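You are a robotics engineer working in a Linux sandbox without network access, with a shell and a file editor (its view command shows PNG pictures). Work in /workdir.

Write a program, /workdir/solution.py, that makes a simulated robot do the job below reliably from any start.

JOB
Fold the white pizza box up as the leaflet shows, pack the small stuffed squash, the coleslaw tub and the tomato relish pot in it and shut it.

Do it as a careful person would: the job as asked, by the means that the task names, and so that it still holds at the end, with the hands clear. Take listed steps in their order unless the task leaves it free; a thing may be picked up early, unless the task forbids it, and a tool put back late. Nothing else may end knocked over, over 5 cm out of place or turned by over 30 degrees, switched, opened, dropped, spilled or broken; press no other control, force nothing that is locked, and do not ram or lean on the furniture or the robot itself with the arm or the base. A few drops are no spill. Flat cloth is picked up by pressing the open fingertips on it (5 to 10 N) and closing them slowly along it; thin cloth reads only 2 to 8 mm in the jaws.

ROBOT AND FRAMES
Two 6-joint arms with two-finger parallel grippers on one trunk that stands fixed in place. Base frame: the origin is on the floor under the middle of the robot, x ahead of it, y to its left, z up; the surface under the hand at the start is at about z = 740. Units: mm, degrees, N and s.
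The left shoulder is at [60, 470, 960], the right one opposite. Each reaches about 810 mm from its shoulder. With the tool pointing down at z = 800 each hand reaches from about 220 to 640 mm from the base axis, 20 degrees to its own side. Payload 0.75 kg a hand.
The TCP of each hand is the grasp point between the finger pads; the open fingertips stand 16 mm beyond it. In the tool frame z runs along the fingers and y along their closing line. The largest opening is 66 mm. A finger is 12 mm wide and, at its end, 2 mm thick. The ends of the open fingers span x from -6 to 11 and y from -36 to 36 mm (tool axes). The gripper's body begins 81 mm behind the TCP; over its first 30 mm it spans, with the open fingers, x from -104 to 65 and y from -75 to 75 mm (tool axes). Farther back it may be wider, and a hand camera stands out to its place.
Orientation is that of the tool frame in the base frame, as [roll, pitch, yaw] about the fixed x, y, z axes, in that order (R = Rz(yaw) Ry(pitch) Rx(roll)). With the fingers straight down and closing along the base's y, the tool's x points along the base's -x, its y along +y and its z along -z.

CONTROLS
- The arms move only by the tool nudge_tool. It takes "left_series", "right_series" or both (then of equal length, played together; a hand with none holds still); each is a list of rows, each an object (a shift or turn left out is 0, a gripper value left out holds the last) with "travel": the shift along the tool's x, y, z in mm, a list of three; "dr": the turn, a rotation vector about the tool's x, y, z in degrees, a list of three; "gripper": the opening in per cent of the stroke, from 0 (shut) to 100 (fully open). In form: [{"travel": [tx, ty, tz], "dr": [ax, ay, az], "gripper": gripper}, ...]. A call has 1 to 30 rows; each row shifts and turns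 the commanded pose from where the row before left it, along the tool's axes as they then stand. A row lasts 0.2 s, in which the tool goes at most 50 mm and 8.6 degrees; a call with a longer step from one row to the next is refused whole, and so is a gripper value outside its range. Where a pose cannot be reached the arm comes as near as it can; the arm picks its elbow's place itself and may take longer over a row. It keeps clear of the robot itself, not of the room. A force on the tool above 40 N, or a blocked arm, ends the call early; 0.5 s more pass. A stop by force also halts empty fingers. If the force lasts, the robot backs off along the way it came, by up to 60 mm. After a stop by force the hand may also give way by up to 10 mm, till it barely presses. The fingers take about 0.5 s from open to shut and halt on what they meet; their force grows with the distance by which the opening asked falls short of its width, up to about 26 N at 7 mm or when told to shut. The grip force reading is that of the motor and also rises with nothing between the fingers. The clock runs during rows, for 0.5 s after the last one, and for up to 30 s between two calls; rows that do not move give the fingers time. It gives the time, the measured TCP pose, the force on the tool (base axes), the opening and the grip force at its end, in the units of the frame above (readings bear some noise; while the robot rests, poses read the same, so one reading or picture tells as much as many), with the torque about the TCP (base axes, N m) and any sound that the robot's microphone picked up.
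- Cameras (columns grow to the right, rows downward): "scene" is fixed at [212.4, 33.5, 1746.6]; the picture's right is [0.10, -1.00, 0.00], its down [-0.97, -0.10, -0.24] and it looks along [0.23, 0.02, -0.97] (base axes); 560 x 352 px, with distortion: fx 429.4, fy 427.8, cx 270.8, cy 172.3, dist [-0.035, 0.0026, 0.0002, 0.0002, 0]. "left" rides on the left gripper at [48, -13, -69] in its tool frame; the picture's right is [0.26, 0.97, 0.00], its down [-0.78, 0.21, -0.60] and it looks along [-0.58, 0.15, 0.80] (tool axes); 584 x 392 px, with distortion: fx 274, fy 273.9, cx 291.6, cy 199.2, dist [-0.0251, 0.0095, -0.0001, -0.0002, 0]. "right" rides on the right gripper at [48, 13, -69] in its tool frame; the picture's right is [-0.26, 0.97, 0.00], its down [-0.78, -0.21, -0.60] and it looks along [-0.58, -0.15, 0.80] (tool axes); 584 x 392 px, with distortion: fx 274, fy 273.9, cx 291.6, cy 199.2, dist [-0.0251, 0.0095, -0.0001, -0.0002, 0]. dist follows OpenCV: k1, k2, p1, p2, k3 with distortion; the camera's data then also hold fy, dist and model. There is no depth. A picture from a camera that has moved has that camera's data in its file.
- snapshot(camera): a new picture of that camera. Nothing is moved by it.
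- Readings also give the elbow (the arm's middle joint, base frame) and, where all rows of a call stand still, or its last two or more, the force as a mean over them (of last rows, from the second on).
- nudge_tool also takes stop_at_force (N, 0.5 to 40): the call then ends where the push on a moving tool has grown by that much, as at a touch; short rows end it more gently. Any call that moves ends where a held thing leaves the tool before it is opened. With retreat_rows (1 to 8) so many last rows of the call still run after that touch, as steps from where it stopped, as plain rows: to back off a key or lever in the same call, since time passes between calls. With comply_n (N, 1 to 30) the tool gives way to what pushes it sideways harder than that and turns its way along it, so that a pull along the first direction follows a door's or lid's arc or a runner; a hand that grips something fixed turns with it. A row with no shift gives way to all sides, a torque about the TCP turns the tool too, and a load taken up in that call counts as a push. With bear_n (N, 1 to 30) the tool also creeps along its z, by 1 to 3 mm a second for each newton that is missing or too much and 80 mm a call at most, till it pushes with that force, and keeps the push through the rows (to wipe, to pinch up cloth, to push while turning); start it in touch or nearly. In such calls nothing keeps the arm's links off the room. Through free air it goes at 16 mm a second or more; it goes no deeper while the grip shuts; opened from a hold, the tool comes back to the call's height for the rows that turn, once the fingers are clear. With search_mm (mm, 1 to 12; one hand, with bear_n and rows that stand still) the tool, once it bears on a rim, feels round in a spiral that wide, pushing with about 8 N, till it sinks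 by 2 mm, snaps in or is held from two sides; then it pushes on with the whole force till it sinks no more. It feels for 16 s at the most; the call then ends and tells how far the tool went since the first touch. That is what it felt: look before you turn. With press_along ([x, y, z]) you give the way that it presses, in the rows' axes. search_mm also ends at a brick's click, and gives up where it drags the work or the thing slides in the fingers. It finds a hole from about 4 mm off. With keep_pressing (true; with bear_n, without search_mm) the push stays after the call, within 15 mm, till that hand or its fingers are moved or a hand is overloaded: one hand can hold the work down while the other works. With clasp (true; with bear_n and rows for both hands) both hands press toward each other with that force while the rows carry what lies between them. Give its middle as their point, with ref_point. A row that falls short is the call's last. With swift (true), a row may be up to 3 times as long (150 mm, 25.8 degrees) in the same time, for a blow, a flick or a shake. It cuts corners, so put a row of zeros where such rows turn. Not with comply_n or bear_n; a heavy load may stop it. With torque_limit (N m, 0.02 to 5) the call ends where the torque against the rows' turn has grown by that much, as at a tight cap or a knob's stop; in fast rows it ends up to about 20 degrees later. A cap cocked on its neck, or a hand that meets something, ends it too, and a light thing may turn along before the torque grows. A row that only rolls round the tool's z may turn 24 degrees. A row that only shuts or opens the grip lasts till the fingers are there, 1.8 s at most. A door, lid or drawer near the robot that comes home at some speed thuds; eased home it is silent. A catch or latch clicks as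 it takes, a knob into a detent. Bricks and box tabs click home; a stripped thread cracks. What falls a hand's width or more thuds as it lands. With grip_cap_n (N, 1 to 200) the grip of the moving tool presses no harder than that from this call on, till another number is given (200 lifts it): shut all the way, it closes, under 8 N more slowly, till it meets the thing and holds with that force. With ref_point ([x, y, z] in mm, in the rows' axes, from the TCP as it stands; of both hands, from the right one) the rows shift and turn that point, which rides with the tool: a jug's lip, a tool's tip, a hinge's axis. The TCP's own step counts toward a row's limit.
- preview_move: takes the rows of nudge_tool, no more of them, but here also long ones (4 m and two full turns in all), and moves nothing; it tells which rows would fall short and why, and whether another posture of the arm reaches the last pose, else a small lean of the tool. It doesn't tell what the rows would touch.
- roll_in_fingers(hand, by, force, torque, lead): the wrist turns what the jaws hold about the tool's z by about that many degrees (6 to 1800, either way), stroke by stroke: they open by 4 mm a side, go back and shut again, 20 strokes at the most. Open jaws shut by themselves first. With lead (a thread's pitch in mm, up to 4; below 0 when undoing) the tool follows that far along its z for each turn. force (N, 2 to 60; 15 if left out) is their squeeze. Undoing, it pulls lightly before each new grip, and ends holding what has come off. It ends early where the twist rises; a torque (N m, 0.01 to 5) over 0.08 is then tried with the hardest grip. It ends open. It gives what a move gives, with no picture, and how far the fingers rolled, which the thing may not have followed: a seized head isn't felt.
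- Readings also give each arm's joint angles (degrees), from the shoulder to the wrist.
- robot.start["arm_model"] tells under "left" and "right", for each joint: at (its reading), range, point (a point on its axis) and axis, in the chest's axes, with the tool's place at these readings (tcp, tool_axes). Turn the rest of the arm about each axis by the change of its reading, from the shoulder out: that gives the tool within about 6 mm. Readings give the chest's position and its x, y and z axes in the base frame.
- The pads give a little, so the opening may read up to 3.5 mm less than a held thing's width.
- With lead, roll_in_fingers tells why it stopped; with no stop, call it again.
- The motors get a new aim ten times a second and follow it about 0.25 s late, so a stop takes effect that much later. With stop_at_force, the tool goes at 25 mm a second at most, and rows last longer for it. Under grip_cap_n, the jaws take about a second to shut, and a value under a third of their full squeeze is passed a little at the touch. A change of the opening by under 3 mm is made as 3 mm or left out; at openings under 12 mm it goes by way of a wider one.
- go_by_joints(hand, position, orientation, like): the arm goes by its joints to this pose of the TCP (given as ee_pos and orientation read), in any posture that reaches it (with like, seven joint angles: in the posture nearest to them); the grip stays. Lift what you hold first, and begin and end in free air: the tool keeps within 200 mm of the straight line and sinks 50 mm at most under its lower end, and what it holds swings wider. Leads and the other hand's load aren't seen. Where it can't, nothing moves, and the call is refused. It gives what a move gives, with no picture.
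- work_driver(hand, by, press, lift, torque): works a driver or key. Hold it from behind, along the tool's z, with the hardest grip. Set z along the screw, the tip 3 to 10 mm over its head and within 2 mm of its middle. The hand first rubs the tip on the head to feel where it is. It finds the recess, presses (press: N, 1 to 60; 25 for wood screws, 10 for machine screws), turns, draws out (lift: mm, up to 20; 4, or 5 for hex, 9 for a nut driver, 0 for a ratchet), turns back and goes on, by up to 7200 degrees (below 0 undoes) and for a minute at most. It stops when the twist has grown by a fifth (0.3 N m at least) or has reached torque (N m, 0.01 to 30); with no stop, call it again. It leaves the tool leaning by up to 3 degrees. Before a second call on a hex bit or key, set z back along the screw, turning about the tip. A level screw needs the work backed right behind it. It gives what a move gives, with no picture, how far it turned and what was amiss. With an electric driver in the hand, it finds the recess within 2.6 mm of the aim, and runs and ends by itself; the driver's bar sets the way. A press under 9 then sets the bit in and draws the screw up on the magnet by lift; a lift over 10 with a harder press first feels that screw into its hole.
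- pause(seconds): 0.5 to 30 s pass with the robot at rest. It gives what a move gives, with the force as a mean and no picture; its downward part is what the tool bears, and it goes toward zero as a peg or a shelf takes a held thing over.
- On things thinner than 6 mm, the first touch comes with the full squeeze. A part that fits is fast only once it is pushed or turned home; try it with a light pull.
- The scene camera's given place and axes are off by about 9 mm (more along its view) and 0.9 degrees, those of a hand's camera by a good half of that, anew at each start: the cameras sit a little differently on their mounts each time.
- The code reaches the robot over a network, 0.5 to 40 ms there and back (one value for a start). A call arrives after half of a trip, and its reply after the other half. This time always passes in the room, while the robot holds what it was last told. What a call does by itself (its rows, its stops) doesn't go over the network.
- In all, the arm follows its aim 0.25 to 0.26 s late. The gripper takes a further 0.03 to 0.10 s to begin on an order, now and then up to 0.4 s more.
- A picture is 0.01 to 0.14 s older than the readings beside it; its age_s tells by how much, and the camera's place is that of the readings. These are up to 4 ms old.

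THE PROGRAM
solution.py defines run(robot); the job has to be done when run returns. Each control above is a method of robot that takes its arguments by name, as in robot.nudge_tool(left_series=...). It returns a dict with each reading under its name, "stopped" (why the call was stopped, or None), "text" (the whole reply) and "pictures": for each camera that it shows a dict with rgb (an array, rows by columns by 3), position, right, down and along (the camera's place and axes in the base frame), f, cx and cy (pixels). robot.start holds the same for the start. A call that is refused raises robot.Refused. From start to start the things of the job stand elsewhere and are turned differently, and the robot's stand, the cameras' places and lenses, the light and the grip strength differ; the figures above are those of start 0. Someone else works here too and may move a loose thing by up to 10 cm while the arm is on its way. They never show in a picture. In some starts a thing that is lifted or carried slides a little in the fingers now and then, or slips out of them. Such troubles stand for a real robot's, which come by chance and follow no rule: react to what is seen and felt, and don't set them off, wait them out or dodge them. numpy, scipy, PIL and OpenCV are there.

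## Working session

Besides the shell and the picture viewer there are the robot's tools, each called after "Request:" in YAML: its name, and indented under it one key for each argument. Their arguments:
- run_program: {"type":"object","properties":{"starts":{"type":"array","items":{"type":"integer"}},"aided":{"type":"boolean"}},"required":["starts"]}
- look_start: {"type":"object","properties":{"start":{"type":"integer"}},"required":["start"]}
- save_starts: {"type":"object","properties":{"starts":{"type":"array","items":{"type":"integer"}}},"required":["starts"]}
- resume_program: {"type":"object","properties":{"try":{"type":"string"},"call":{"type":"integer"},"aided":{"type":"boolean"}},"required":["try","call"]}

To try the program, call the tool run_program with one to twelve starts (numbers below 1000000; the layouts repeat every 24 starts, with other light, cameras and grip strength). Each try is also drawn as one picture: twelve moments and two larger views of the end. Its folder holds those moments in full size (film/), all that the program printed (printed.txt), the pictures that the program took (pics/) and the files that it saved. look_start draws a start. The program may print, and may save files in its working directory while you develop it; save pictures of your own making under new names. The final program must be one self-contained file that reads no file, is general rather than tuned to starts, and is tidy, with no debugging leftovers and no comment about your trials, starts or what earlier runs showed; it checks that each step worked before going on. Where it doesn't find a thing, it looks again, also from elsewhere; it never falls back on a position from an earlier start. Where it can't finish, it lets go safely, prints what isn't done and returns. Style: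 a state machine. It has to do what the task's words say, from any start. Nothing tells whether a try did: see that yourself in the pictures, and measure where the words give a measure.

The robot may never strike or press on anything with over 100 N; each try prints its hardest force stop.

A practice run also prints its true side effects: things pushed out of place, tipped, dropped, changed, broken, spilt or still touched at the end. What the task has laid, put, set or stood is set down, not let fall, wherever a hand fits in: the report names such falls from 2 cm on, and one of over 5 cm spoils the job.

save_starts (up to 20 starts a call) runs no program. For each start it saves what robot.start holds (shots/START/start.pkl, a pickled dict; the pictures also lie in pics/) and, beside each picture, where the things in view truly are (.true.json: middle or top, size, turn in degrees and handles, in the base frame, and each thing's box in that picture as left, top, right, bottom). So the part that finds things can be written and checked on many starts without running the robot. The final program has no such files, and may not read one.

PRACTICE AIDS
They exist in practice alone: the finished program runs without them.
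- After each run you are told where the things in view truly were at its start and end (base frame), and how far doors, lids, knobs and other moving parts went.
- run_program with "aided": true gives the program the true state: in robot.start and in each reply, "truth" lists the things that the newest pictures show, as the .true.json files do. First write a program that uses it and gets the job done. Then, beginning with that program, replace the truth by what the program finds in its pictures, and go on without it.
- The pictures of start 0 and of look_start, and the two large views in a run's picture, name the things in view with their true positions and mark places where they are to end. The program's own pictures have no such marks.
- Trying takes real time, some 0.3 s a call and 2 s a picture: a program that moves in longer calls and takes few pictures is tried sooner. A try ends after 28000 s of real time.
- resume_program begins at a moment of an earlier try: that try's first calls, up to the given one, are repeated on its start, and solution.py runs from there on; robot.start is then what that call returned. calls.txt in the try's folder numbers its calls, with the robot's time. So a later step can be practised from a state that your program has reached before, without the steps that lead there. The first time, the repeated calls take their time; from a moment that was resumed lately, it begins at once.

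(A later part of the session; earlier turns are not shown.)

```bash
cd /workdir; cat src/h_lid.py src/j_main.py
```

```text
# ---------------------------------------------------------------- the lid

def by_lid(x, along, out, back, total):
    """A point along the lid from its crease and out from its inner face, with the back wall and the lid at these angles."""
    return (vec(x, -WALL_Y - WALL * cosd(back), CARD / 2 + WALL * sind(back))
            + along * vec(0, -cosd(total), sind(total)) + out * vec(0, sind(total), cosd(total)))


class RaiseLid(Step):
    """The left hand holds the floor down. The right one lifts the lid by a wing, then takes it in the fork of its
    fingers and leans it far over the box, so that it stays standing."""
    PRESS, FARTHEST = 18, 152

    def __init__(self, box, heading, tilt, wing, finger):
        ahead = vec(cosd(heading), sind(heading), 0)
        self.anchor = Way(vec(-20, 5, CARD), frame(ahead * sind(tilt) - Z * cosd(tilt), -ahead), 0)
        self.wing, self.finger, self.flat = wing, finger, lid_angle(box) < 14
        self.keys = {-1: [self.anchor.shifted(Z * 90), self.anchor, self.retreat()],
                     1: [self.fork(22, back=90)] + [self.fork(angle) for angle in (22, 60, 97, 125, self.FARTHEST)]}
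        self.more_keys = {1: [self.pinch(0, 50, 95), self.pinch(0, 50), self.pinch(62)]} if self.flat else {}

    @classmethod
    def options(cls, box):
        return [cls(box, *anchor, wing, finger) for anchor in ((-79, 28), (-58, 36)) for wing in (1, -1) for finger in (1, -1)]

    def retreat(self):
        return self.anchor.shifted(vec(-10, 170, 135))

    def pinch(self, angle, width=3, height=9, inset=2):
        return Way(by_lid(self.wing * (LID_X - inset), 75, height, angle, angle), about(0, -.45 * angle) @ frame(-Z, -X),
                   width, self.wing, grip=0 if width <= 3 else None)

    def fork(self, angle, width=OPEN, off=0, down=0, back=0):
        """The lower fingertip lies on the lid's outer face, and the flap between the fingers."""
        axes = about(0, np.clip(160 - angle, 12, 75)) @ frame(-Z, Y * self.finger)
        point = by_lid(0, 113 + np.clip((70 - angle) / 3, 0, 15), -CARD / 2 - off, min(angle, 90), angle)
        return Way(point - back * axes[:, 2], axes, width, -self.finger, down * vec(0, cosd(angle), -sind(angle)))

    def carry_out(self, work):
        left = work.left
        work.park([work.right], work.ceiling())
        if not left.calibrated:
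            work.calibrate(left)
        work.approach(left, self.anchor.shifted(Z * 90)._replace(width=OPEN))
        work.glide(left, work.placed([self.anchor.shifted(Z * 60), self.anchor.shifted(Z * 10)]), grip_cap_n=200)
        work.touch(left, self.anchor._replace(push=-Z * self.PRESS))
        if self.flat:
            self.lift(work)
        self.lean_over(work)
        for panel, angle, doubt in ((BACK, 46, 7), (LID, 30, 7), (NEAR_WING, 38, 6), (FAR_WING, 38, 6), (FLAP, 103, 3)):
            work.box = work.box.bent(panel, angle, doubt)
        work.park([work.right], work.ceiling() + 15)
        work.glide(left, [left.here()._replace(width=OPEN)] * 3)
        if not work.see(left) or work.box.doubts[[BACK, LID]].max() > 4:
            work.find(left, (BACK, LID))

    def lift(self, work):
        hand = work.right
        work.approach(hand, self.pinch(0, OPEN, 95, 6))
        work.home_in(hand, work.placed([self.pinch(0, 52, 50, 6), self.pinch(0, 52, 9, 6)]))
        closing = [self.pinch(0, *way) for way in ((36, 6, 4), (28, 7, 3), (20, 8), (12, 9))]
        work.move(hand, work.placed(closing + [self.pinch(0)] * 4), grip_cap_n=200)
        if not 1 < hand.opening < 7:
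            raise Setback("the lid's wing is not between the fingers")
        if not work.move(hand, work.placed([self.pinch(angle) for angle in (10, 20, 30, 40, 50, 62)]), step=12, grip_cap_n=16):
            work.box = work.box.bent(BACK, 10, 8)
            raise Setback("the lid's wing slipped away")
        work.wait(4)
        work.move(hand, work.placed([self.pinch(angle) for angle in (50, 40, 32)]), step=20)
        work.move(hand, work.placed([self.pinch(32, width, inset=5) for width in (15, 30, 45, 50)]))
        work.box = work.box.bent(BACK, 21, 6).bent(WINGS[self.wing], 50, 4)
        work.withdraw(hand, [self.pinch(32, 50, inset=5).shifted(Z * 50), self.pinch(0, OPEN, 160, 5)])
        if lid_angle(work.box) < 14:
            raise Setback("the lid has not come up")

    def lean_over(self, work):
        hand, left, start = work.right, work.left, lid_angle(work.box)
        work.travel(hand, self.fork(start, off=9, back=90).placed(work.box), work.ceiling() + 30)
        work.home_in(hand, work.placed([self.fork(start, off=9, back=55)]), within=2.5)
        work.glide(hand, work.placed([self.fork(start, off=9)]), step=20)
        work.move(hand, work.placed([self.fork(angle) for angle in np.linspace(start, 97, 9)]), step=15, free=True)
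        work.move(hand, work.placed([self.fork(97, 46)] * 2 + [self.fork(97, 46, down=8)]), grip_cap_n=200)
        work.move(left, work.placed([self.anchor, self.anchor.shifted(-85 * self.anchor.axes[:, 2]), self.retreat()]))
        onward = ((105, 46, 7), (115, 46, 5), (125, 46, 3), (135, 50, 0), (145, 50, 0), (self.FARTHEST, 50, 0))
        if work.move(hand, work.placed([self.fork(angle, width, down=down) for angle, width, down in onward]), step=12):
            work.wait(10)
        work.move(hand, work.placed([self.fork(angle, 52) for angle in (140, 130, 120)]
                                    + [self.fork(angle, off=.9 * (120 - angle)) for angle in (110, 100, 90, 80)]
                                    + [self.fork(80, off=36, back=60)]), step=15)


class Clasp(Step):
    """With shut fingers, each hand lays a wing in by its edge, and both bring the lid down between them.

    Near the end the fingers roll inward from the wings' edges onto the lid's, so that the walls can pass.
    """
    ALONG, LEAD, DRIFT, OUT, ROLLED = 105, 7, 19, 26.5, 147

    def __init__(self, box):
        self.back, self.start = box.angles[BACK], lid_angle(box)
        self.wings = {side: box.angles[wing] for side, wing in WINGS.items()}
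        self.keys = {side: [self.lookout(side), self.on_wing(side, self.start, 0, gap=45),
                            self.on_wing(side, self.start, .7), self.on_wing(side, 105, .7), self.on_wing(side, 122, 1),
                            self.on_wing(side, self.ROLLED, 1), self.on_lid(side, 173, 9), self.on_lid(side, 173, 12, gap=25, up=70)]
                     for side in WINGS}

    def point(self, x, along, out, total):
        share = np.clip((total - self.start) / (135 - self.start), 0, 1)
        return by_lid(x, along, out, self.back + (90 - self.back) * share, total) + Y * self.DRIFT * share

    @staticmethod
    def axes(side, total, out):
        trail = np.interp(total, [77, 110, 150, 175], [36, 28, 8, 0])
        return frame(-vec(side * sind(out), -cosd(out) * sind(trail), cosd(out) * cosd(trail)), -X)

    def lookout(self, side):
        return Way(vec(side * 185, -110, 225), self.axes(side, 175, self.OUT))

    def on_wing(self, side, total, share, press=0, gap=0):
        wing = self.wings[side] + (93 - self.wings[side]) * share
        x = LID_X + 40 * cosd(wing) + CARD / 2 * sind(wing) + 1.1 + gap
        return Way(self.point(side * x, self.ALONG, 40 * sind(wing) + self.LEAD, total), self.axes(side, total, self.OUT),
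                   0, push=-X * side * press)

    def on_lid(self, side, total, out, press=0, gap=0, up=0):
        fingers = self.axes(side, self.ROLLED, self.OUT)[:, 2]
        depth = (40 + self.LEAD + CARD / 2) / (fingers @ vec(0, sind(self.ROLLED), cosd(self.ROLLED)))
        along = self.ALONG - depth * (fingers @ vec(0, -cosd(self.ROLLED), sind(self.ROLLED)))
        axes = self.axes(side, total, out)
        contact = self.point(side * (LID_X + CARD / 2 + gap), along, -CARD / 2, total) + Z * up
        return Way(contact + axes @ vec(0, -side * (2.08 + .434 * depth), depth), axes, 0, push=-X * side * press)

    def both(self, work, way, poses, **options):
        return work.go({hand: work.placed([way(side, *pose) for pose in poses]) for side, hand in work.hands.items()}, **options)

    def carry_out(self, work):
        work.approach(work.right, self.lookout(1))
        work.travel(work.left, self.lookout(-1).placed(work.box), work.ceiling())
        work.align(work.left)
        self.__init__(work.box)
        for side, hand in work.hands.items():
            work.home_in(hand, work.placed([self.on_wing(side, self.start, 0, gap=gap) for gap in (45, 12)]), grip_cap_n=200)
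        laying = [(self.start, share, press) for share, press in ((0, 0), (.15, 0), (.3, 1), (.45, 2), (.6, 3), (.7, 4))]
        rising = [(total, .7, 5) for total in np.linspace(self.start, max(self.start, 110), 6)[1:]]
        tucking = [(114, .8, 6), (118, .9, 7)] + [(total, 1, 8) for total in range(122, self.ROLLED + 1, 5)]
        rolling = [(self.ROLLED + k, out, 8) for k, out in enumerate((21, 15, 9))] + [(total, 9, 8) for total in (154, 159, 164, 169, 173)]
        stages = ([(self.on_wing, laying), (self.on_wing, rising)] + [(self.on_wing, [pose] * 2) for pose in tucking]
                  + [(self.on_lid, [pose] * 2) for pose in rolling])
        if not all(self.both(work, way, poses) for way, poses in stages):
            work.box = work.box.bent(BACK, 60, 14).bent(LID, 45, 14)
            raise Setback("the lid would not come down")
        self.both(work, self.on_lid, [(173, 9, 4), (173, 9), (173, 9, 0, 15), (173, 12, 0, 25, 70)])
        work.park([work.left], 90)
        work.glide(work.right, [work.right.here().shifted(Z * 40)._replace(width=OPEN)])
        shut = work.box.bent(BACK, 87, 3).bent(LID, 77, 6).bent(NEAR_WING, 89, 2).bent(FAR_WING, 89, 2)
        work.decide(work.right, [shut, work.box.bent(BACK, 55, 10).bent(LID, 42, 10)])


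class Press(Step):
    """Push the lid down until it is flush with the walls."""
    SPOT = vec(0, 52, WALL + CARD)

    def __init__(self, heading, tilt):
        self.way = Way(self.SPOT, lean(heading, tilt), 0)
        self.keys = {1: [self.way.shifted(Z * 85), self.way]}

    @classmethod
    def options(cls):
        return [cls(heading, tilt) for tilt in (0, 18) for heading in (90, 135, 45, 0, 180)]

    def carry_out(self, work):
        hand, above = work.right, self.way.shifted(Z * 85)._replace(width=OPEN)
        work.approach(hand, above)
        work.home_in(hand, work.placed([self.way.shifted(Z * 62)]), grip_cap_n=200)
        work.move(hand, work.placed([self.way]), step=8)
        for press in (3, 6, 9, 13, 17):
            if work.box.local(hand.tip())[2] > self.SPOT[2] + 1.5:
                work.move(hand, work.placed([self.way._replace(push=-Z * press)]))
        work.wait(8)
        work.box = work.box.bent(BACK, 89, 2).bent(LID, 88, 5)
        work.withdraw(hand, [self.way, self.way.shifted(Z * 40), above], [LID])


# ---------------------------------------------------------------- the job

class Job:
    """The state machine. A state looks at what is left to do, does one piece of it and names the state that follows."""

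    PATIENCE = 18

    def __init__(self, robot):
        self.work = Workplace(robot)

    def run(self, state="survey"):
        visits = collections.Counter()
        while state != "done":
            visits[state] += 1
            if visits[state] > self.PATIENCE:
                print(f"Not done: the job got no further than '{state.replace('_', ' ')}'.")
                break
            try:
                state = getattr(self, state)()
                self.work.setbacks = 0
            except (Setback, self.work.robot.Refused) as trouble:
                print(f"{state.replace('_', ' ')}: {trouble}")
                visits[state] += 1
                self.work.setbacks += 1
                self.work.let_go()

    def step(self, tasks, later=()):
        """Carry out a step for one of the tasks; tells whether there was any."""
        if tasks:
            step = self.work.choose(tasks, later)
            if not step:
                raise Setback("there is no room to work at the box")
            step.carry_out(self.work)
        return bool(tasks)

    def strokes(self, creases, kind=Stroke):
        """Tasks for the creases that do not stand yet, the most advanced first."""
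        angles = self.work.box.angles
        return [kind.options(crease) for crease in sorted(creases, key=lambda crease: -angles[crease.panel])
                if angles[crease.panel] + angles[INNER] * (crease.panel == TOP) < crease.rest]

    def orbits(self, kind, corners):
        return [kind.options(corner) for corner in corners if self.work.box.angles[EARS[corner]] < kind.REST - 12]

    def survey(self):
        self.work.survey()
        return "raise_sides"

    def raise_sides(self):
        return "raise_sides" if self.step(self.strokes(SIDE_CREASES), self.orbits(Orbit, EARS)) else "turn_ears"

    def turn_ears(self):
        return "turn_ears" if self.step(self.orbits(Orbit, EARS), [Lock.options()]) else "crease_roll"

    def crease_roll(self):
        return "crease_roll" if self.step(self.strokes([ROLL_CREASE]), [Lock.options()]) else "raise_front"

    def raise_front(self):
        return "raise_front" if self.step(self.strokes([WALL_CREASE], WallStroke), [Lock.options()]) else "set_front"

    def set_front(self):
        self.step([WallStroke.options(UPRIGHT_CREASE)], [Lock.options()])
        return "lock_front" if self.work.box.angles[FRONT] > UPRIGHT_CREASE.rest else "raise_front"

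    def lock_front(self):
        if not front_locked(self.work.box):
            self.step([Lock.options()])
        return "square_ears" if front_locked(self.work.box) else "lock_front" if front_stands(self.work.box) else "raise_front"

    def square_ears(self):
        tasks = self.orbits(SecondOrbit, [(-1, -1), (1, -1)])
        return "square_ears" if self.step(tasks, self.strokes(LID_CREASES)) else "bend_flaps"

    def bend_flaps(self):
        later = [RaiseLid.options(self.work.box)]
        return "bend_flaps" if self.step(self.strokes(LID_CREASES), later) else "raise_lid"

    def raise_lid(self):
        if lid_angle(self.work.box) > 62:
            return "pack"
        self.step([RaiseLid.options(self.work.box)])
        return "raise_lid"

    def pack(self):
        work = self.work
        left = [food for food in FOODS if food not in work.packed]
        if not left:
            work.check_packing()
            return "tuck_lid" if len(work.packed) == len(FOODS) else "pack"
        if any(food not in work.items for food in left):
            work.find_food([food for food in left if food not in work.items])
        tasks = [task for task in (Pack.options(work, work.items[food]) for food in left) if task]
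        steps = (work.choose([task], tasks[index + 1:]) for index, task in enumerate(tasks))
        step = next(filter(None, steps), None) or Fetch.option(work, work.items[left[0]])
        if not step:
            work.doubt(work.items[left[0]])
            raise Setback(f"the {left[0].name} is out of reach")
        step.carry_out(work)
        return "pack"

    def tuck_lid(self):
        if lid_angle(self.work.box) > 145:
            return "press_lid"
        self.step([[Clasp(self.work.box)]])
        return "tuck_lid"

    def press_lid(self):
        angle = lid_angle(self.work.box)
        if angle > 174 or angle <= 145:
            return "clear_hands" if angle > 145 else "tuck_lid"
        self.step([Press.options()])
        return "press_lid"

    def clear_hands(self):
        self.work.park(self.work.hands.values(), self.work.ceiling())
        print("The box is folded, packed and shut.")
        return "done"


def run(robot):
    Job(robot).run()
```

```bash
cd /workdir; cat src/g_fold.py
```

```text
# ---------------------------------------------------------------- folding

class Crease(NamedTuple):
    """How a panel is bent up. Card springs back by about half, so it is bent well past where it is to rest."""
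    panel: int
    length: float
    places: tuple  # along the crease
    rest: float  # the least angle at which it has to stay
    goal: float  # of a stroke
    hold: float = 0
    sweep: tuple = ()  # goal, radius and hold of the stroke that folds a panel over once it stands
    beside: tuple = ()
    first: tuple = (30, 12)  # tilt and squeeze of the first stroke, in which only friction holds the edge
    squeeze: float = 9


FRONT_EARS = (NEAR_FRONT_EAR, FAR_FRONT_EAR)
SIDE_CREASES = [Crease(side, 48.6, (0, -45, 45), 79, 132, 0, (165, 30, 8), (EARS[sx, -1], EARS[sx, 1]))
                for sx, side in SIDES.items()]
# Squeezed harder, the roll buckles at the inner wall's crease instead.
ROLL_CREASE = Crease(TOP, 53, (-10, 15), 71, 135, 2, (150, 28, 3), (INNER, *FRONT_EARS), (44, 8), 8)
# The stroke that takes the front wall upright has to begin from well up.
WALL_CREASE = Crease(FRONT, 51, (-10, 15), 25, 66, beside=(TOP, INNER, NEAR_SIDE, FAR_SIDE, *FRONT_EARS))
UPRIGHT_CREASE = WALL_CREASE._replace(rest=43, goal=86, hold=22)
LID_CREASES = [*(Crease(wing, 40.2, (0, -25, 25), 41, 88, 5) for wing in WINGS.values()),
               Crease(FLAP, 40.5, (0, -45, 45), 97, 125, 0, (178, 27, 10))]


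class Stroke(Step):
    """The open fingers straddle a crease: the inner one holds the card down, the outer one takes the panel's edge up."""
    PRESS, STEEPEST, DEEPEST = 25, 47, 46
    ASIDE = 6

    def __init__(self, crease, along, finger):
        panel = PANELS[crease.panel]
        self.crease, self.finger = crease, finger
        self.out, self.axis = panel.out, np.cross(panel.out, Z)
        self.middle = panel.crease + along * self.axis + Z * CARD / 2
        self.inset = 14  # of the inner fingertip, from the crease
        self.keys, self.spots = {1: [self.way(-7, OPEN, aside=self.ASIDE / 2)]}, [self.middle + self.out * (crease.length + 5)]
        self.inset = 40
        self.keys[1] += [self.way(0, OPEN, up=75), self.way(24, 50), self.way(self.STEEPEST, 40)]

    @classmethod
    def options(cls, crease):
        return [cls(crease, along, finger) for along in crease.places for finger in (1, -1)]

    def way(self, tilt, width, press=0, up=0, aside=0, grip=None):
        return Way(self.middle + self.out * (aside - self.inset) + Z * up, turn(self.axis * tilt) @ frame(-Z, self.out * self.finger),
                   width, -self.finger, -Z * press - self.out * 2 * (press > 20), grip)

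    def widest(self, rest):
        """The inset at which the outer finger just clears the edge of a panel at this angle."""
        return OPEN - self.crease.length * (cosd(rest) - .1 * sind(rest))

    def span(self, angle, tilt):
        """The opening with the panel at this angle and its edge on the outer finger, which tapers."""
        length, inset = self.crease.length, self.inset
        height = length * sind(angle - tilt) - inset * sind(tilt)
        return inset * cosd(tilt) + length * cosd(angle - tilt) - .1 * height + CARD / 2 * abs(sind(angle - tilt))

    def carried(self, rest, tilt):
        """The panel's angle if its edge stays where it first met the outer finger."""
        return tilt + np.degrees(np.arcsin(np.minimum(1, self.inset * sind(tilt) / self.crease.length + sind(rest))))

    def carry_out(self, work):
        hand, crease = work.right, self.crease
        self.inset = min(self.widest(work.box.angles[crease.panel]) - 4, self.DEEPEST)
        work.approach(hand, self.way(0, OPEN, up=work.ceiling(), aside=self.ASIDE))
        level = self.land(work)
        rest = work.box.angles[crease.panel]
        if crease.sweep and rest > 52:
            reached = self.sweep(work, *crease.sweep)
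            for ear in set(crease.beside) & set(EARS.values()) if crease in SIDE_CREASES else ():
                work.box = work.box.bent(ear, -9, 5)  # splayed by the floor
        else:
            reached = self.bend(work, rest, level)
        self.straighten(work, rest)
        work.expect(crease.panel, max(rest, .58 * (reached - 8)), crease.beside)
        work.withdraw(hand, [self.way(3, OPEN), self.way(3, OPEN, up=5, aside=-4),
                             self.way(0, OPEN, up=work.ceiling() + 10, aside=-4)], [crease.panel])

    def land(self, work):
        """Set the inner fingertip down and check where; returns the tilt at which the stroke begins."""
        hand, aside = work.right, self.ASIDE
        for _ in range(3):
            rest = work.box.angles[self.crease.panel]
            self.inset = min(self.widest(rest) - 4, self.DEEPEST)
            if rest < 7:
                work.home_in(hand, work.placed([self.way(-2, OPEN, up=16, aside=aside), self.way(-7, OPEN, up=11)]))
                level = self.rock(work)
            else:
                work.home_in(hand, work.placed([self.way(0, OPEN, up=10, aside=aside), self.way(0, OPEN, up=6)]))
                work.touch(hand, self.way(0, OPEN, 16))
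                level = 0
            work.see(hand, [HELD])
            self.inset = (self.middle - work.box.local(hand.tip(-self.finger))) @ self.out
            if 4 < self.inset < self.widest(work.box.angles[self.crease.panel]) + 1 and (rest >= 7 or level < -.6):
                work.bear(hand, work.placed([self.way(level, OPEN, self.PRESS)]))
                return level
            work.move(hand, work.placed([self.way(0, OPEN), self.way(0, OPEN, up=10)]))
            aside = 0
        raise Setback("the fingers do not come down across the crease")

    def rock(self, work):
        """Touch the table with the outer fingertip and the card with the inner; returns the tilt at which both touch."""
        hand = work.right
        work.bear(hand, work.placed([self.way(-7, OPEN, up=5), self.way(-7, OPEN, 20, up=5)]))
        outer = hand.tip(self.finger)[2]
        work.bear(hand, work.placed([self.way(1, OPEN, 20)]))
        inner = hand.tip(-self.finger)[2]
        hand.raised(TABLE + CARD - inner)
        return np.degrees((outer - inner) / OPEN)

    def bend(self, work, rest, level):
        """Pinch the edge and lean inward about the inner fingertip; returns about how far the panel got."""
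        hand, goal = work.right, self.crease.goal
        steepest, squeeze = self.crease.first if rest < 7 else (self.STEEPEST, self.crease.squeeze)
        tilts, slack = np.arange(10, steepest + 1), np.clip(self.inset, 6, 11)
        top = tilts[min(np.searchsorted(self.carried(rest, tilts), goal), len(tilts) - 1)]
        ways = []
        for tilt in np.linspace(level, top, 10):
            angle = min(goal, self.carried(rest, tilt), tilt + max(45, rest + (goal - top - rest) * tilt / top))
            width = self.span(angle, tilt)
            ways.append(self.way(tilt, width - 2 * bool(ways), self.PRESS, grip=max(width - slack, self.span(goal, tilt) - 3)))
        work.bear(hand, work.placed(ways[:1] * 3), grip_cap_n=squeeze)
        if not work.bear(hand, work.placed(ways[1:])):
            return (rest + angle) / 2
        if goal > 100 and angle > top + 42:
            widths = np.linspace(hand.opening, self.span(goal, top), 5)[[1, 2, 3, 4, 4]]
            work.move(hand, work.placed([self.way(top, width, self.PRESS) for width in widths]), swing=6, grip_cap_n=14)
            angle = goal
        if self.crease.hold and angle > goal - 10:
            work.wait(self.crease.hold)
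        return angle

    def sweep(self, work, goal, radius, hold):
        """Fold a standing panel over with the outer fingertip on its face."""
        poses = [(15, 62), (28, 54)]
        for angle in np.linspace(110, goal, 6):
            out, up = self.inset + radius * cosd(angle) + 2.4 * sind(angle), radius * sind(angle) - 2.4 * cosd(angle) - 1.4
            poses.append((min(self.STEEPEST, atand(up, out)), np.hypot(out, up)))
        if work.bear(work.right, work.placed([self.way(*pose, self.PRESS - 2) for pose in poses]), grip_cap_n=200):
            work.wait(hold)
            work.move(work.right, work.placed([self.way(tilt, width + 3, 18) for tilt, width in poses[-2:0:-1]]))
        return goal

    def straighten(self, work, rest):
        """Let the panel spring back and stand the hand upright again, still holding the card down."""
        hand = work.right
        along = hand.pose()[1][:, 2] @ work.box.axes
        top, width = max(atand(along @ self.out, -along[2]), 1), hand.opening
        ways = [self.way(top, width, 20, grip=width + 4)]
        for share in np.linspace(1, 0, int(top / 8) + 2)[1:]:
            ways.append(self.way(top * share, OPEN - max(0, 62 - width) * share ** (4 if rest < 7 else 1.4), 18))
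        work.move(hand, work.placed(ways))


class WallStroke(Stroke):
    """The front wall is raised by its top corner. Once it is upright, the inner finger eases the roll back open a little."""
    STEEPEST, ASIDE = 45, 12

    def bend(self, work, rest, level):
        reached, hand = super().bend(work, rest, level), work.right
        for side in SIDES.values():
            work.box = work.box.bent(side, min(work.box.angles[side], 78), 5)  # the ears ride up on the wall
        if reached > 76:
            ways = work.placed([self.way(tilt, self.span(reached + 2 * (tilt < 20), tilt), self.PRESS)
                                for tilt in (40, 33, 26, 19, 12, 6, 3)])
            if work.bear(hand, ways[:4], each=2, grip_cap_n=10) and work.bear(hand, ways[4:], each=2, grip_cap_n=14):
                work.wait(8)
            work.box = work.box.bent(TOP, 64, 5)
        return reached


class Orbit(Step):
    """One fingertip holds the floor down near a corner while the other goes round it and pushes the ear in, low down.

    Places are given from the corner: along the flat ear, inward, and with a lean that keeps the finger off the ear's top.
    """
    ANCHOR, PRESS, HOLD, REST = (-30, 25), 23, 3, 66
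    PATH = [(12, -26, 6), (29, -4, 14), (30, 4, 14), (29, 12, 14), (25.5, 20, 12), (20, 26.5, 9), (12.5, 32, 6),
            (4, 35, 3), (-5.5, 36, 0), (-16, 33.5, 0)]
    BACK = [(-5.5, 36, 0), (4, 36, 0), (22, 25, 0)]

    def __init__(self, corner, finger):
        self.corner, self.finger = corner, finger
        self.keys = {1: [self.way(self.PATH[0], up=75)] + [self.way(place) for place in self.PATH[:2] + self.PATH[3::3]]}
        self.spots = [self.keys[1][1].point]

    @classmethod
    def options(cls, corner):
        return [cls(corner, finger) for finger in (1, -1)]

    def way(self, place, press=0, up=0):
        (sx, sy), (along, inward, leaning) = self.corner, place
        anchor = vec(sx * (SIDE_X - self.ANCHOR[1]), sy * (EAR_Y + self.ANCHOR[0]), CARD)
        span = vec(-sx * (inward - self.ANCHOR[1]), sy * (along - self.ANCHOR[0]), 0)
        closing, onward = unit(span), sx * sy * np.cross(Z, unit(span))
        if np.cross(self.finger * closing, -Z) @ onward < 0:
            leaning *= 1.6
        axes = turn(np.cross(closing, Z) * 4.5) @ frame(onward * sind(leaning) - Z * cosd(leaning), self.finger * closing)
        return Way(anchor + Z * (up + 5 * sind(leaning)), axes, min(OPEN, norm(span)), -self.finger, -Z * press)

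    def carry_out(self, work):
        hand, ear, first, last = work.right, EARS[self.corner], self.PATH[0], self.BACK[-1]
        work.approach(hand, self.way(first, up=work.ceiling()))
        work.home_in(hand, work.placed([self.way(first, up=8)]))
        work.touch(hand, self.way(first, 16))
        if work.move(hand, work.placed([self.way(place, self.PRESS) for place in self.PATH]), grip_cap_n=200):
            work.wait(self.HOLD)
        work.move(hand, work.placed([self.way(place, self.PRESS - 4) for place in self.BACK]))
        work.expect(ear, self.REST, [SIDES[self.corner[0]]])
        above = self.way(last, up=work.ceiling())
        work.withdraw(hand, [self.way(last), above, above._replace(width=OPEN)], [ear])


class SecondOrbit(Orbit):
    """A back ear is folded almost onto its side, so that it stays square and the back wall can rise behind it."""
    ANCHOR, PRESS, HOLD, REST = (-22, 63), 20, 5, 99
    PATH = [(37, 32, 0), (24, 33, 0), (10, 35, 0), (-5, 35, 0), (-18, 32, 0), (-28, 27, 0), (-32, 24, 0)]
    BACK = [(-28, 27, 0), (-18, 32, 0), (-5, 35, 0), (10, 35, 0), (22, 33, 0)]


class Lock(Step):
    """Push the front wall upright, roll its inner wall over the ears and squeeze the tabs into their slots."""
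    DRIFTS, REACH = (0, 55, 105), 33

    def __init__(self, x, finger):
        self.x, self.finger = x, finger
        self.keys = {1: [self.way(122, 110, -20, OPEN), self.way(30, 50, -20, OPEN), self.way(10, 45, 18, 50),
                         self.way(25, 10, 12, 30)]}

    @classmethod
    def options(cls):
        return [cls(-10, 1), cls(10, -1)]

    def way(self, y, z, tilt, width, press=0, pull=0, outer=False, grip=None):
        """A waypoint of the inner fingertip, or of the outer one."""
        return Way(vec(self.x, y, z), about(0, tilt) @ frame(-Z, Y * self.finger), width,
                   self.finger if outer else -self.finger, -Z * press - Y * pull, grip)

    def go(self, work, *ways, **options):
        return work.move(work.right, work.placed(ways), step=6, swing=6, **options)

    def where(self, work, outer=False):
        return work.box.local(work.right.tip(self.finger if outer else -self.finger))[1:]

    def carry_out(self, work):
        hand = work.right
        if front_stands(work.box):
            work.approach(hand, self.way(WALL_Y + 8, 110, 0, OPEN, outer=True))
            work.glide(hand, work.placed([self.way(WALL_Y + 8, 20, 0, OPEN, outer=True)]))
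        else:
            work.approach(hand, self.way(*self.first_touch(work.box) + (13, 45), -20, OPEN))
            if not (self.push_up(work) and self.free_ears(work) and self.roll_over(work)):
                self.give_up(work)
                return
        clicked = self.seat(work) or self.seat(work)
        work.box = work.box.moved(work.box.axes @ Y * (self.where(work, outer=True)[0] - WALL_Y - 5))
        rising = self.way(WALL_Y + 6, 110, 0, hand.opening, outer=True)
        if clicked:
            work.box = self.standing(work.box, 96.5, 1.5)
            work.withdraw(hand, [rising, rising._replace(width=OPEN)], [FRONT])
        else:
            work.move(hand, work.placed([rising, rising._replace(width=OPEN)]), free=True)
            work.decide(hand, [self.standing(work.box, 100, 4), self.standing(work.box, 68, 8),
                               self.loose(work.box.moved(work.box.axes @ Y * -20), 25)])

    def give_up(self, work):
        """Let the walls spring back."""
        y, z = self.where(work)
        work.box = self.loose(work.box.moved(work.box.axes @ Y * (y - 52)), 4)
        work.withdraw(work.right, [self.way(52, z + 4, -15, OPEN), self.way(80, 85, -15, OPEN), self.way(95, 115, -10, OPEN)], [FRONT])

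    @staticmethod
    def standing(box, inner, doubt):
        for panel in (FRONT, *SIDES.values(), *FRONT_EARS):
            box = box.bent(panel, 89.3, 1.5)
        return box.bent(TOP, 131 - inner / 2, doubt).bent(INNER, inner, doubt)

    @staticmethod
    def loose(box, inner):
        for panel, angle in (*((side, 86) for side in SIDES.values()), *((ear, 80) for ear in FRONT_EARS)):
            box = box.bent(panel, angle, 6)
        return box.bent(FRONT, 44, 12).bent(TOP, 72, 8).bent(INNER, inner, 3 + inner / 3)

    def first_touch(self, box):
        """A point of the inner wall that leaves the fingertip room to slide toward its edge."""
        wall, inner = box.angles[FRONT], box.angles[[FRONT, TOP, INNER]].sum()
        return vec(WALL_Y + WALL * cosd(wall) + self.REACH * cosd(inner) + 2.4 * sind(inner),
                   CARD / 2 + WALL * sind(wall) + self.REACH * sind(inner) - 2.4 * cosd(inner))

    def push_up(self, work):
        """The inner fingertip draws the box along by the inner wall while it takes that down onto the ears.

        This raises the front wall; tells whether it came up far enough.
        """
        y, z = self.first_touch(work.box)
        work.home_in(work.right, work.placed([self.way(y + 11, z + 1, -20, OPEN)]), within=2.5)
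        self.go(work, self.way(y - 2, z - 1, -20, OPEN), self.way(y - 29, z - 4, -20, OPEN, 1, 1), self.way(y - 48, 62, -20, OPEN, 2, 1),
                self.way(y - 67, 58, -17, OPEN, 3, 2), grip_cap_n=200)
        self.go(work, self.way(y - 80, 55, -15, OPEN, 4, 3), self.way(y - 88, 52.5, -12, OPEN, 6, 3))
        self.go(work, self.way(y - 90, 52, -12, OPEN, 13, 4))
        if self.where(work)[1] > 51:
            self.go(work, self.way(y - 97, 55, -12, OPEN, 6, 4), self.way(y - 107, 51, -12, OPEN, 14, 5))
        return 40 < self.where(work)[1] < 53

    def free_ears(self, work):
        """The outer fingertip feels for the wall's top and holds it, while the inner one lets the ears spring back.

        Tells whether the wall stayed up.
        """
        hand = work.right
        y, z = self.where(work)
        hand.settle(-Z * 14)
        self.go(work, *(self.way(y, z, -12, width, 14, 2) for width in (60, 54, 48, 42, 36, 30, 26, 26, 26)), grip_cap_n=4)
        (y, z), span = self.where(work), hand.opening
        if span < 29:
            return False
        hand.settle(hand.aim.push)
        over, onto = np.degrees((vec(58, 50.5) - z) / span)
        self.go(work, self.way(y, z, -12, span + 4, 14, 2, grip=span + 4), self.way(y, z, over, span + 4, 14, 2))
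        self.go(work, *[self.way(y, z, over, span - 5, 14, 2)] * 2, self.way(y, z, onto, span - 5, 16, 2), grip_cap_n=200)
        y, z = self.where(work, outer=True)
        self.go(work, self.way(y, z, onto - 3, span - 5, 24, 6, True), self.way(y - 3, z, -12, span - 5, 24, 9, True))
        if self.where(work, outer=True)[1] < min(z - 3.5, 46.5):
            return False
        self.go(work, *[self.way(y - 7, z, -17, self.REACH, 24, 9, True)] * 2)
        if self.where(work, outer=True)[1] < min(z - 3.5, 46.5):
            return False
        self.go(work, self.way(y - 7, z, 0, self.REACH, 22, 7, True), self.way(y - 7, z, 8, self.REACH, 18, 5, True))
        return True

    def roll_over(self, work):
        """The outer finger steps off the top to hang outside, and the inner one takes the inner wall down to it.

        Tells whether nothing was in the way.
        """
        hand = work.right
        (y, z), width = self.where(work), hand.opening
        hand.settle(-Z * 14)
        self.go(work, self.way(y, z - 2, 18, width, 13, 2), *[self.way(y, z - 2, 18, width + 16, 13, 2)] * 2,
                self.way(y, z - 4, 0, width + 12, 13, 2))
        (y, z), radius = self.where(work), width - 3
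        hinge = y + np.sqrt(max(1, radius ** 2 - (WALL + CARD - z) ** 2))
        for angle, tilt, press, slack in ((210, 0, 13, 2), (220, 1, 13, 1), (230, 2, 12, 0), (240, 2, 11, -1),
                                          (250, 3, 9, -2), (260, 4, 7, -2)):
            inward, down = -radius * cosd(angle) - 1.4 * sind(angle), -radius * sind(angle) + 1.4 * cosd(angle)
            self.go(work, self.way(hinge - inward, WALL + CARD / 2 - down, tilt, 8.2 + inward + slack, press))
            if work.overloaded:
                return False
        return True

    def seat(self, work):
        """The tabs jam on the floor short of their slots; rocking the squeezed wall walks them on.

        They sink in when it is let go; tells whether they were heard to.
        """
        hand, work.heard = work.right, ""
        y = self.where(work, outer=True)[0]
        for tilts in ((5, 5, 5, 5), *[(13, 13, -5, -5, 5)] * 9):
            self.go(work, *(self.way(y, 20, tilt, 12, outer=True, grip=0) for tilt in tilts), grip_cap_n=200)
            if hand.opening < 9.4 or "click" in work.heard:
                break
        self.go(work, *[self.way(y, 13, 3, 12, outer=True, grip=0)] * 2)
        y, z = self.where(work, outer=True)
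        self.go(work, *[self.way(y + 4, z, 3, 30 if hand.opening < 11.5 else 50, outer=True)] * 3)
        return "click" in work.heard
```

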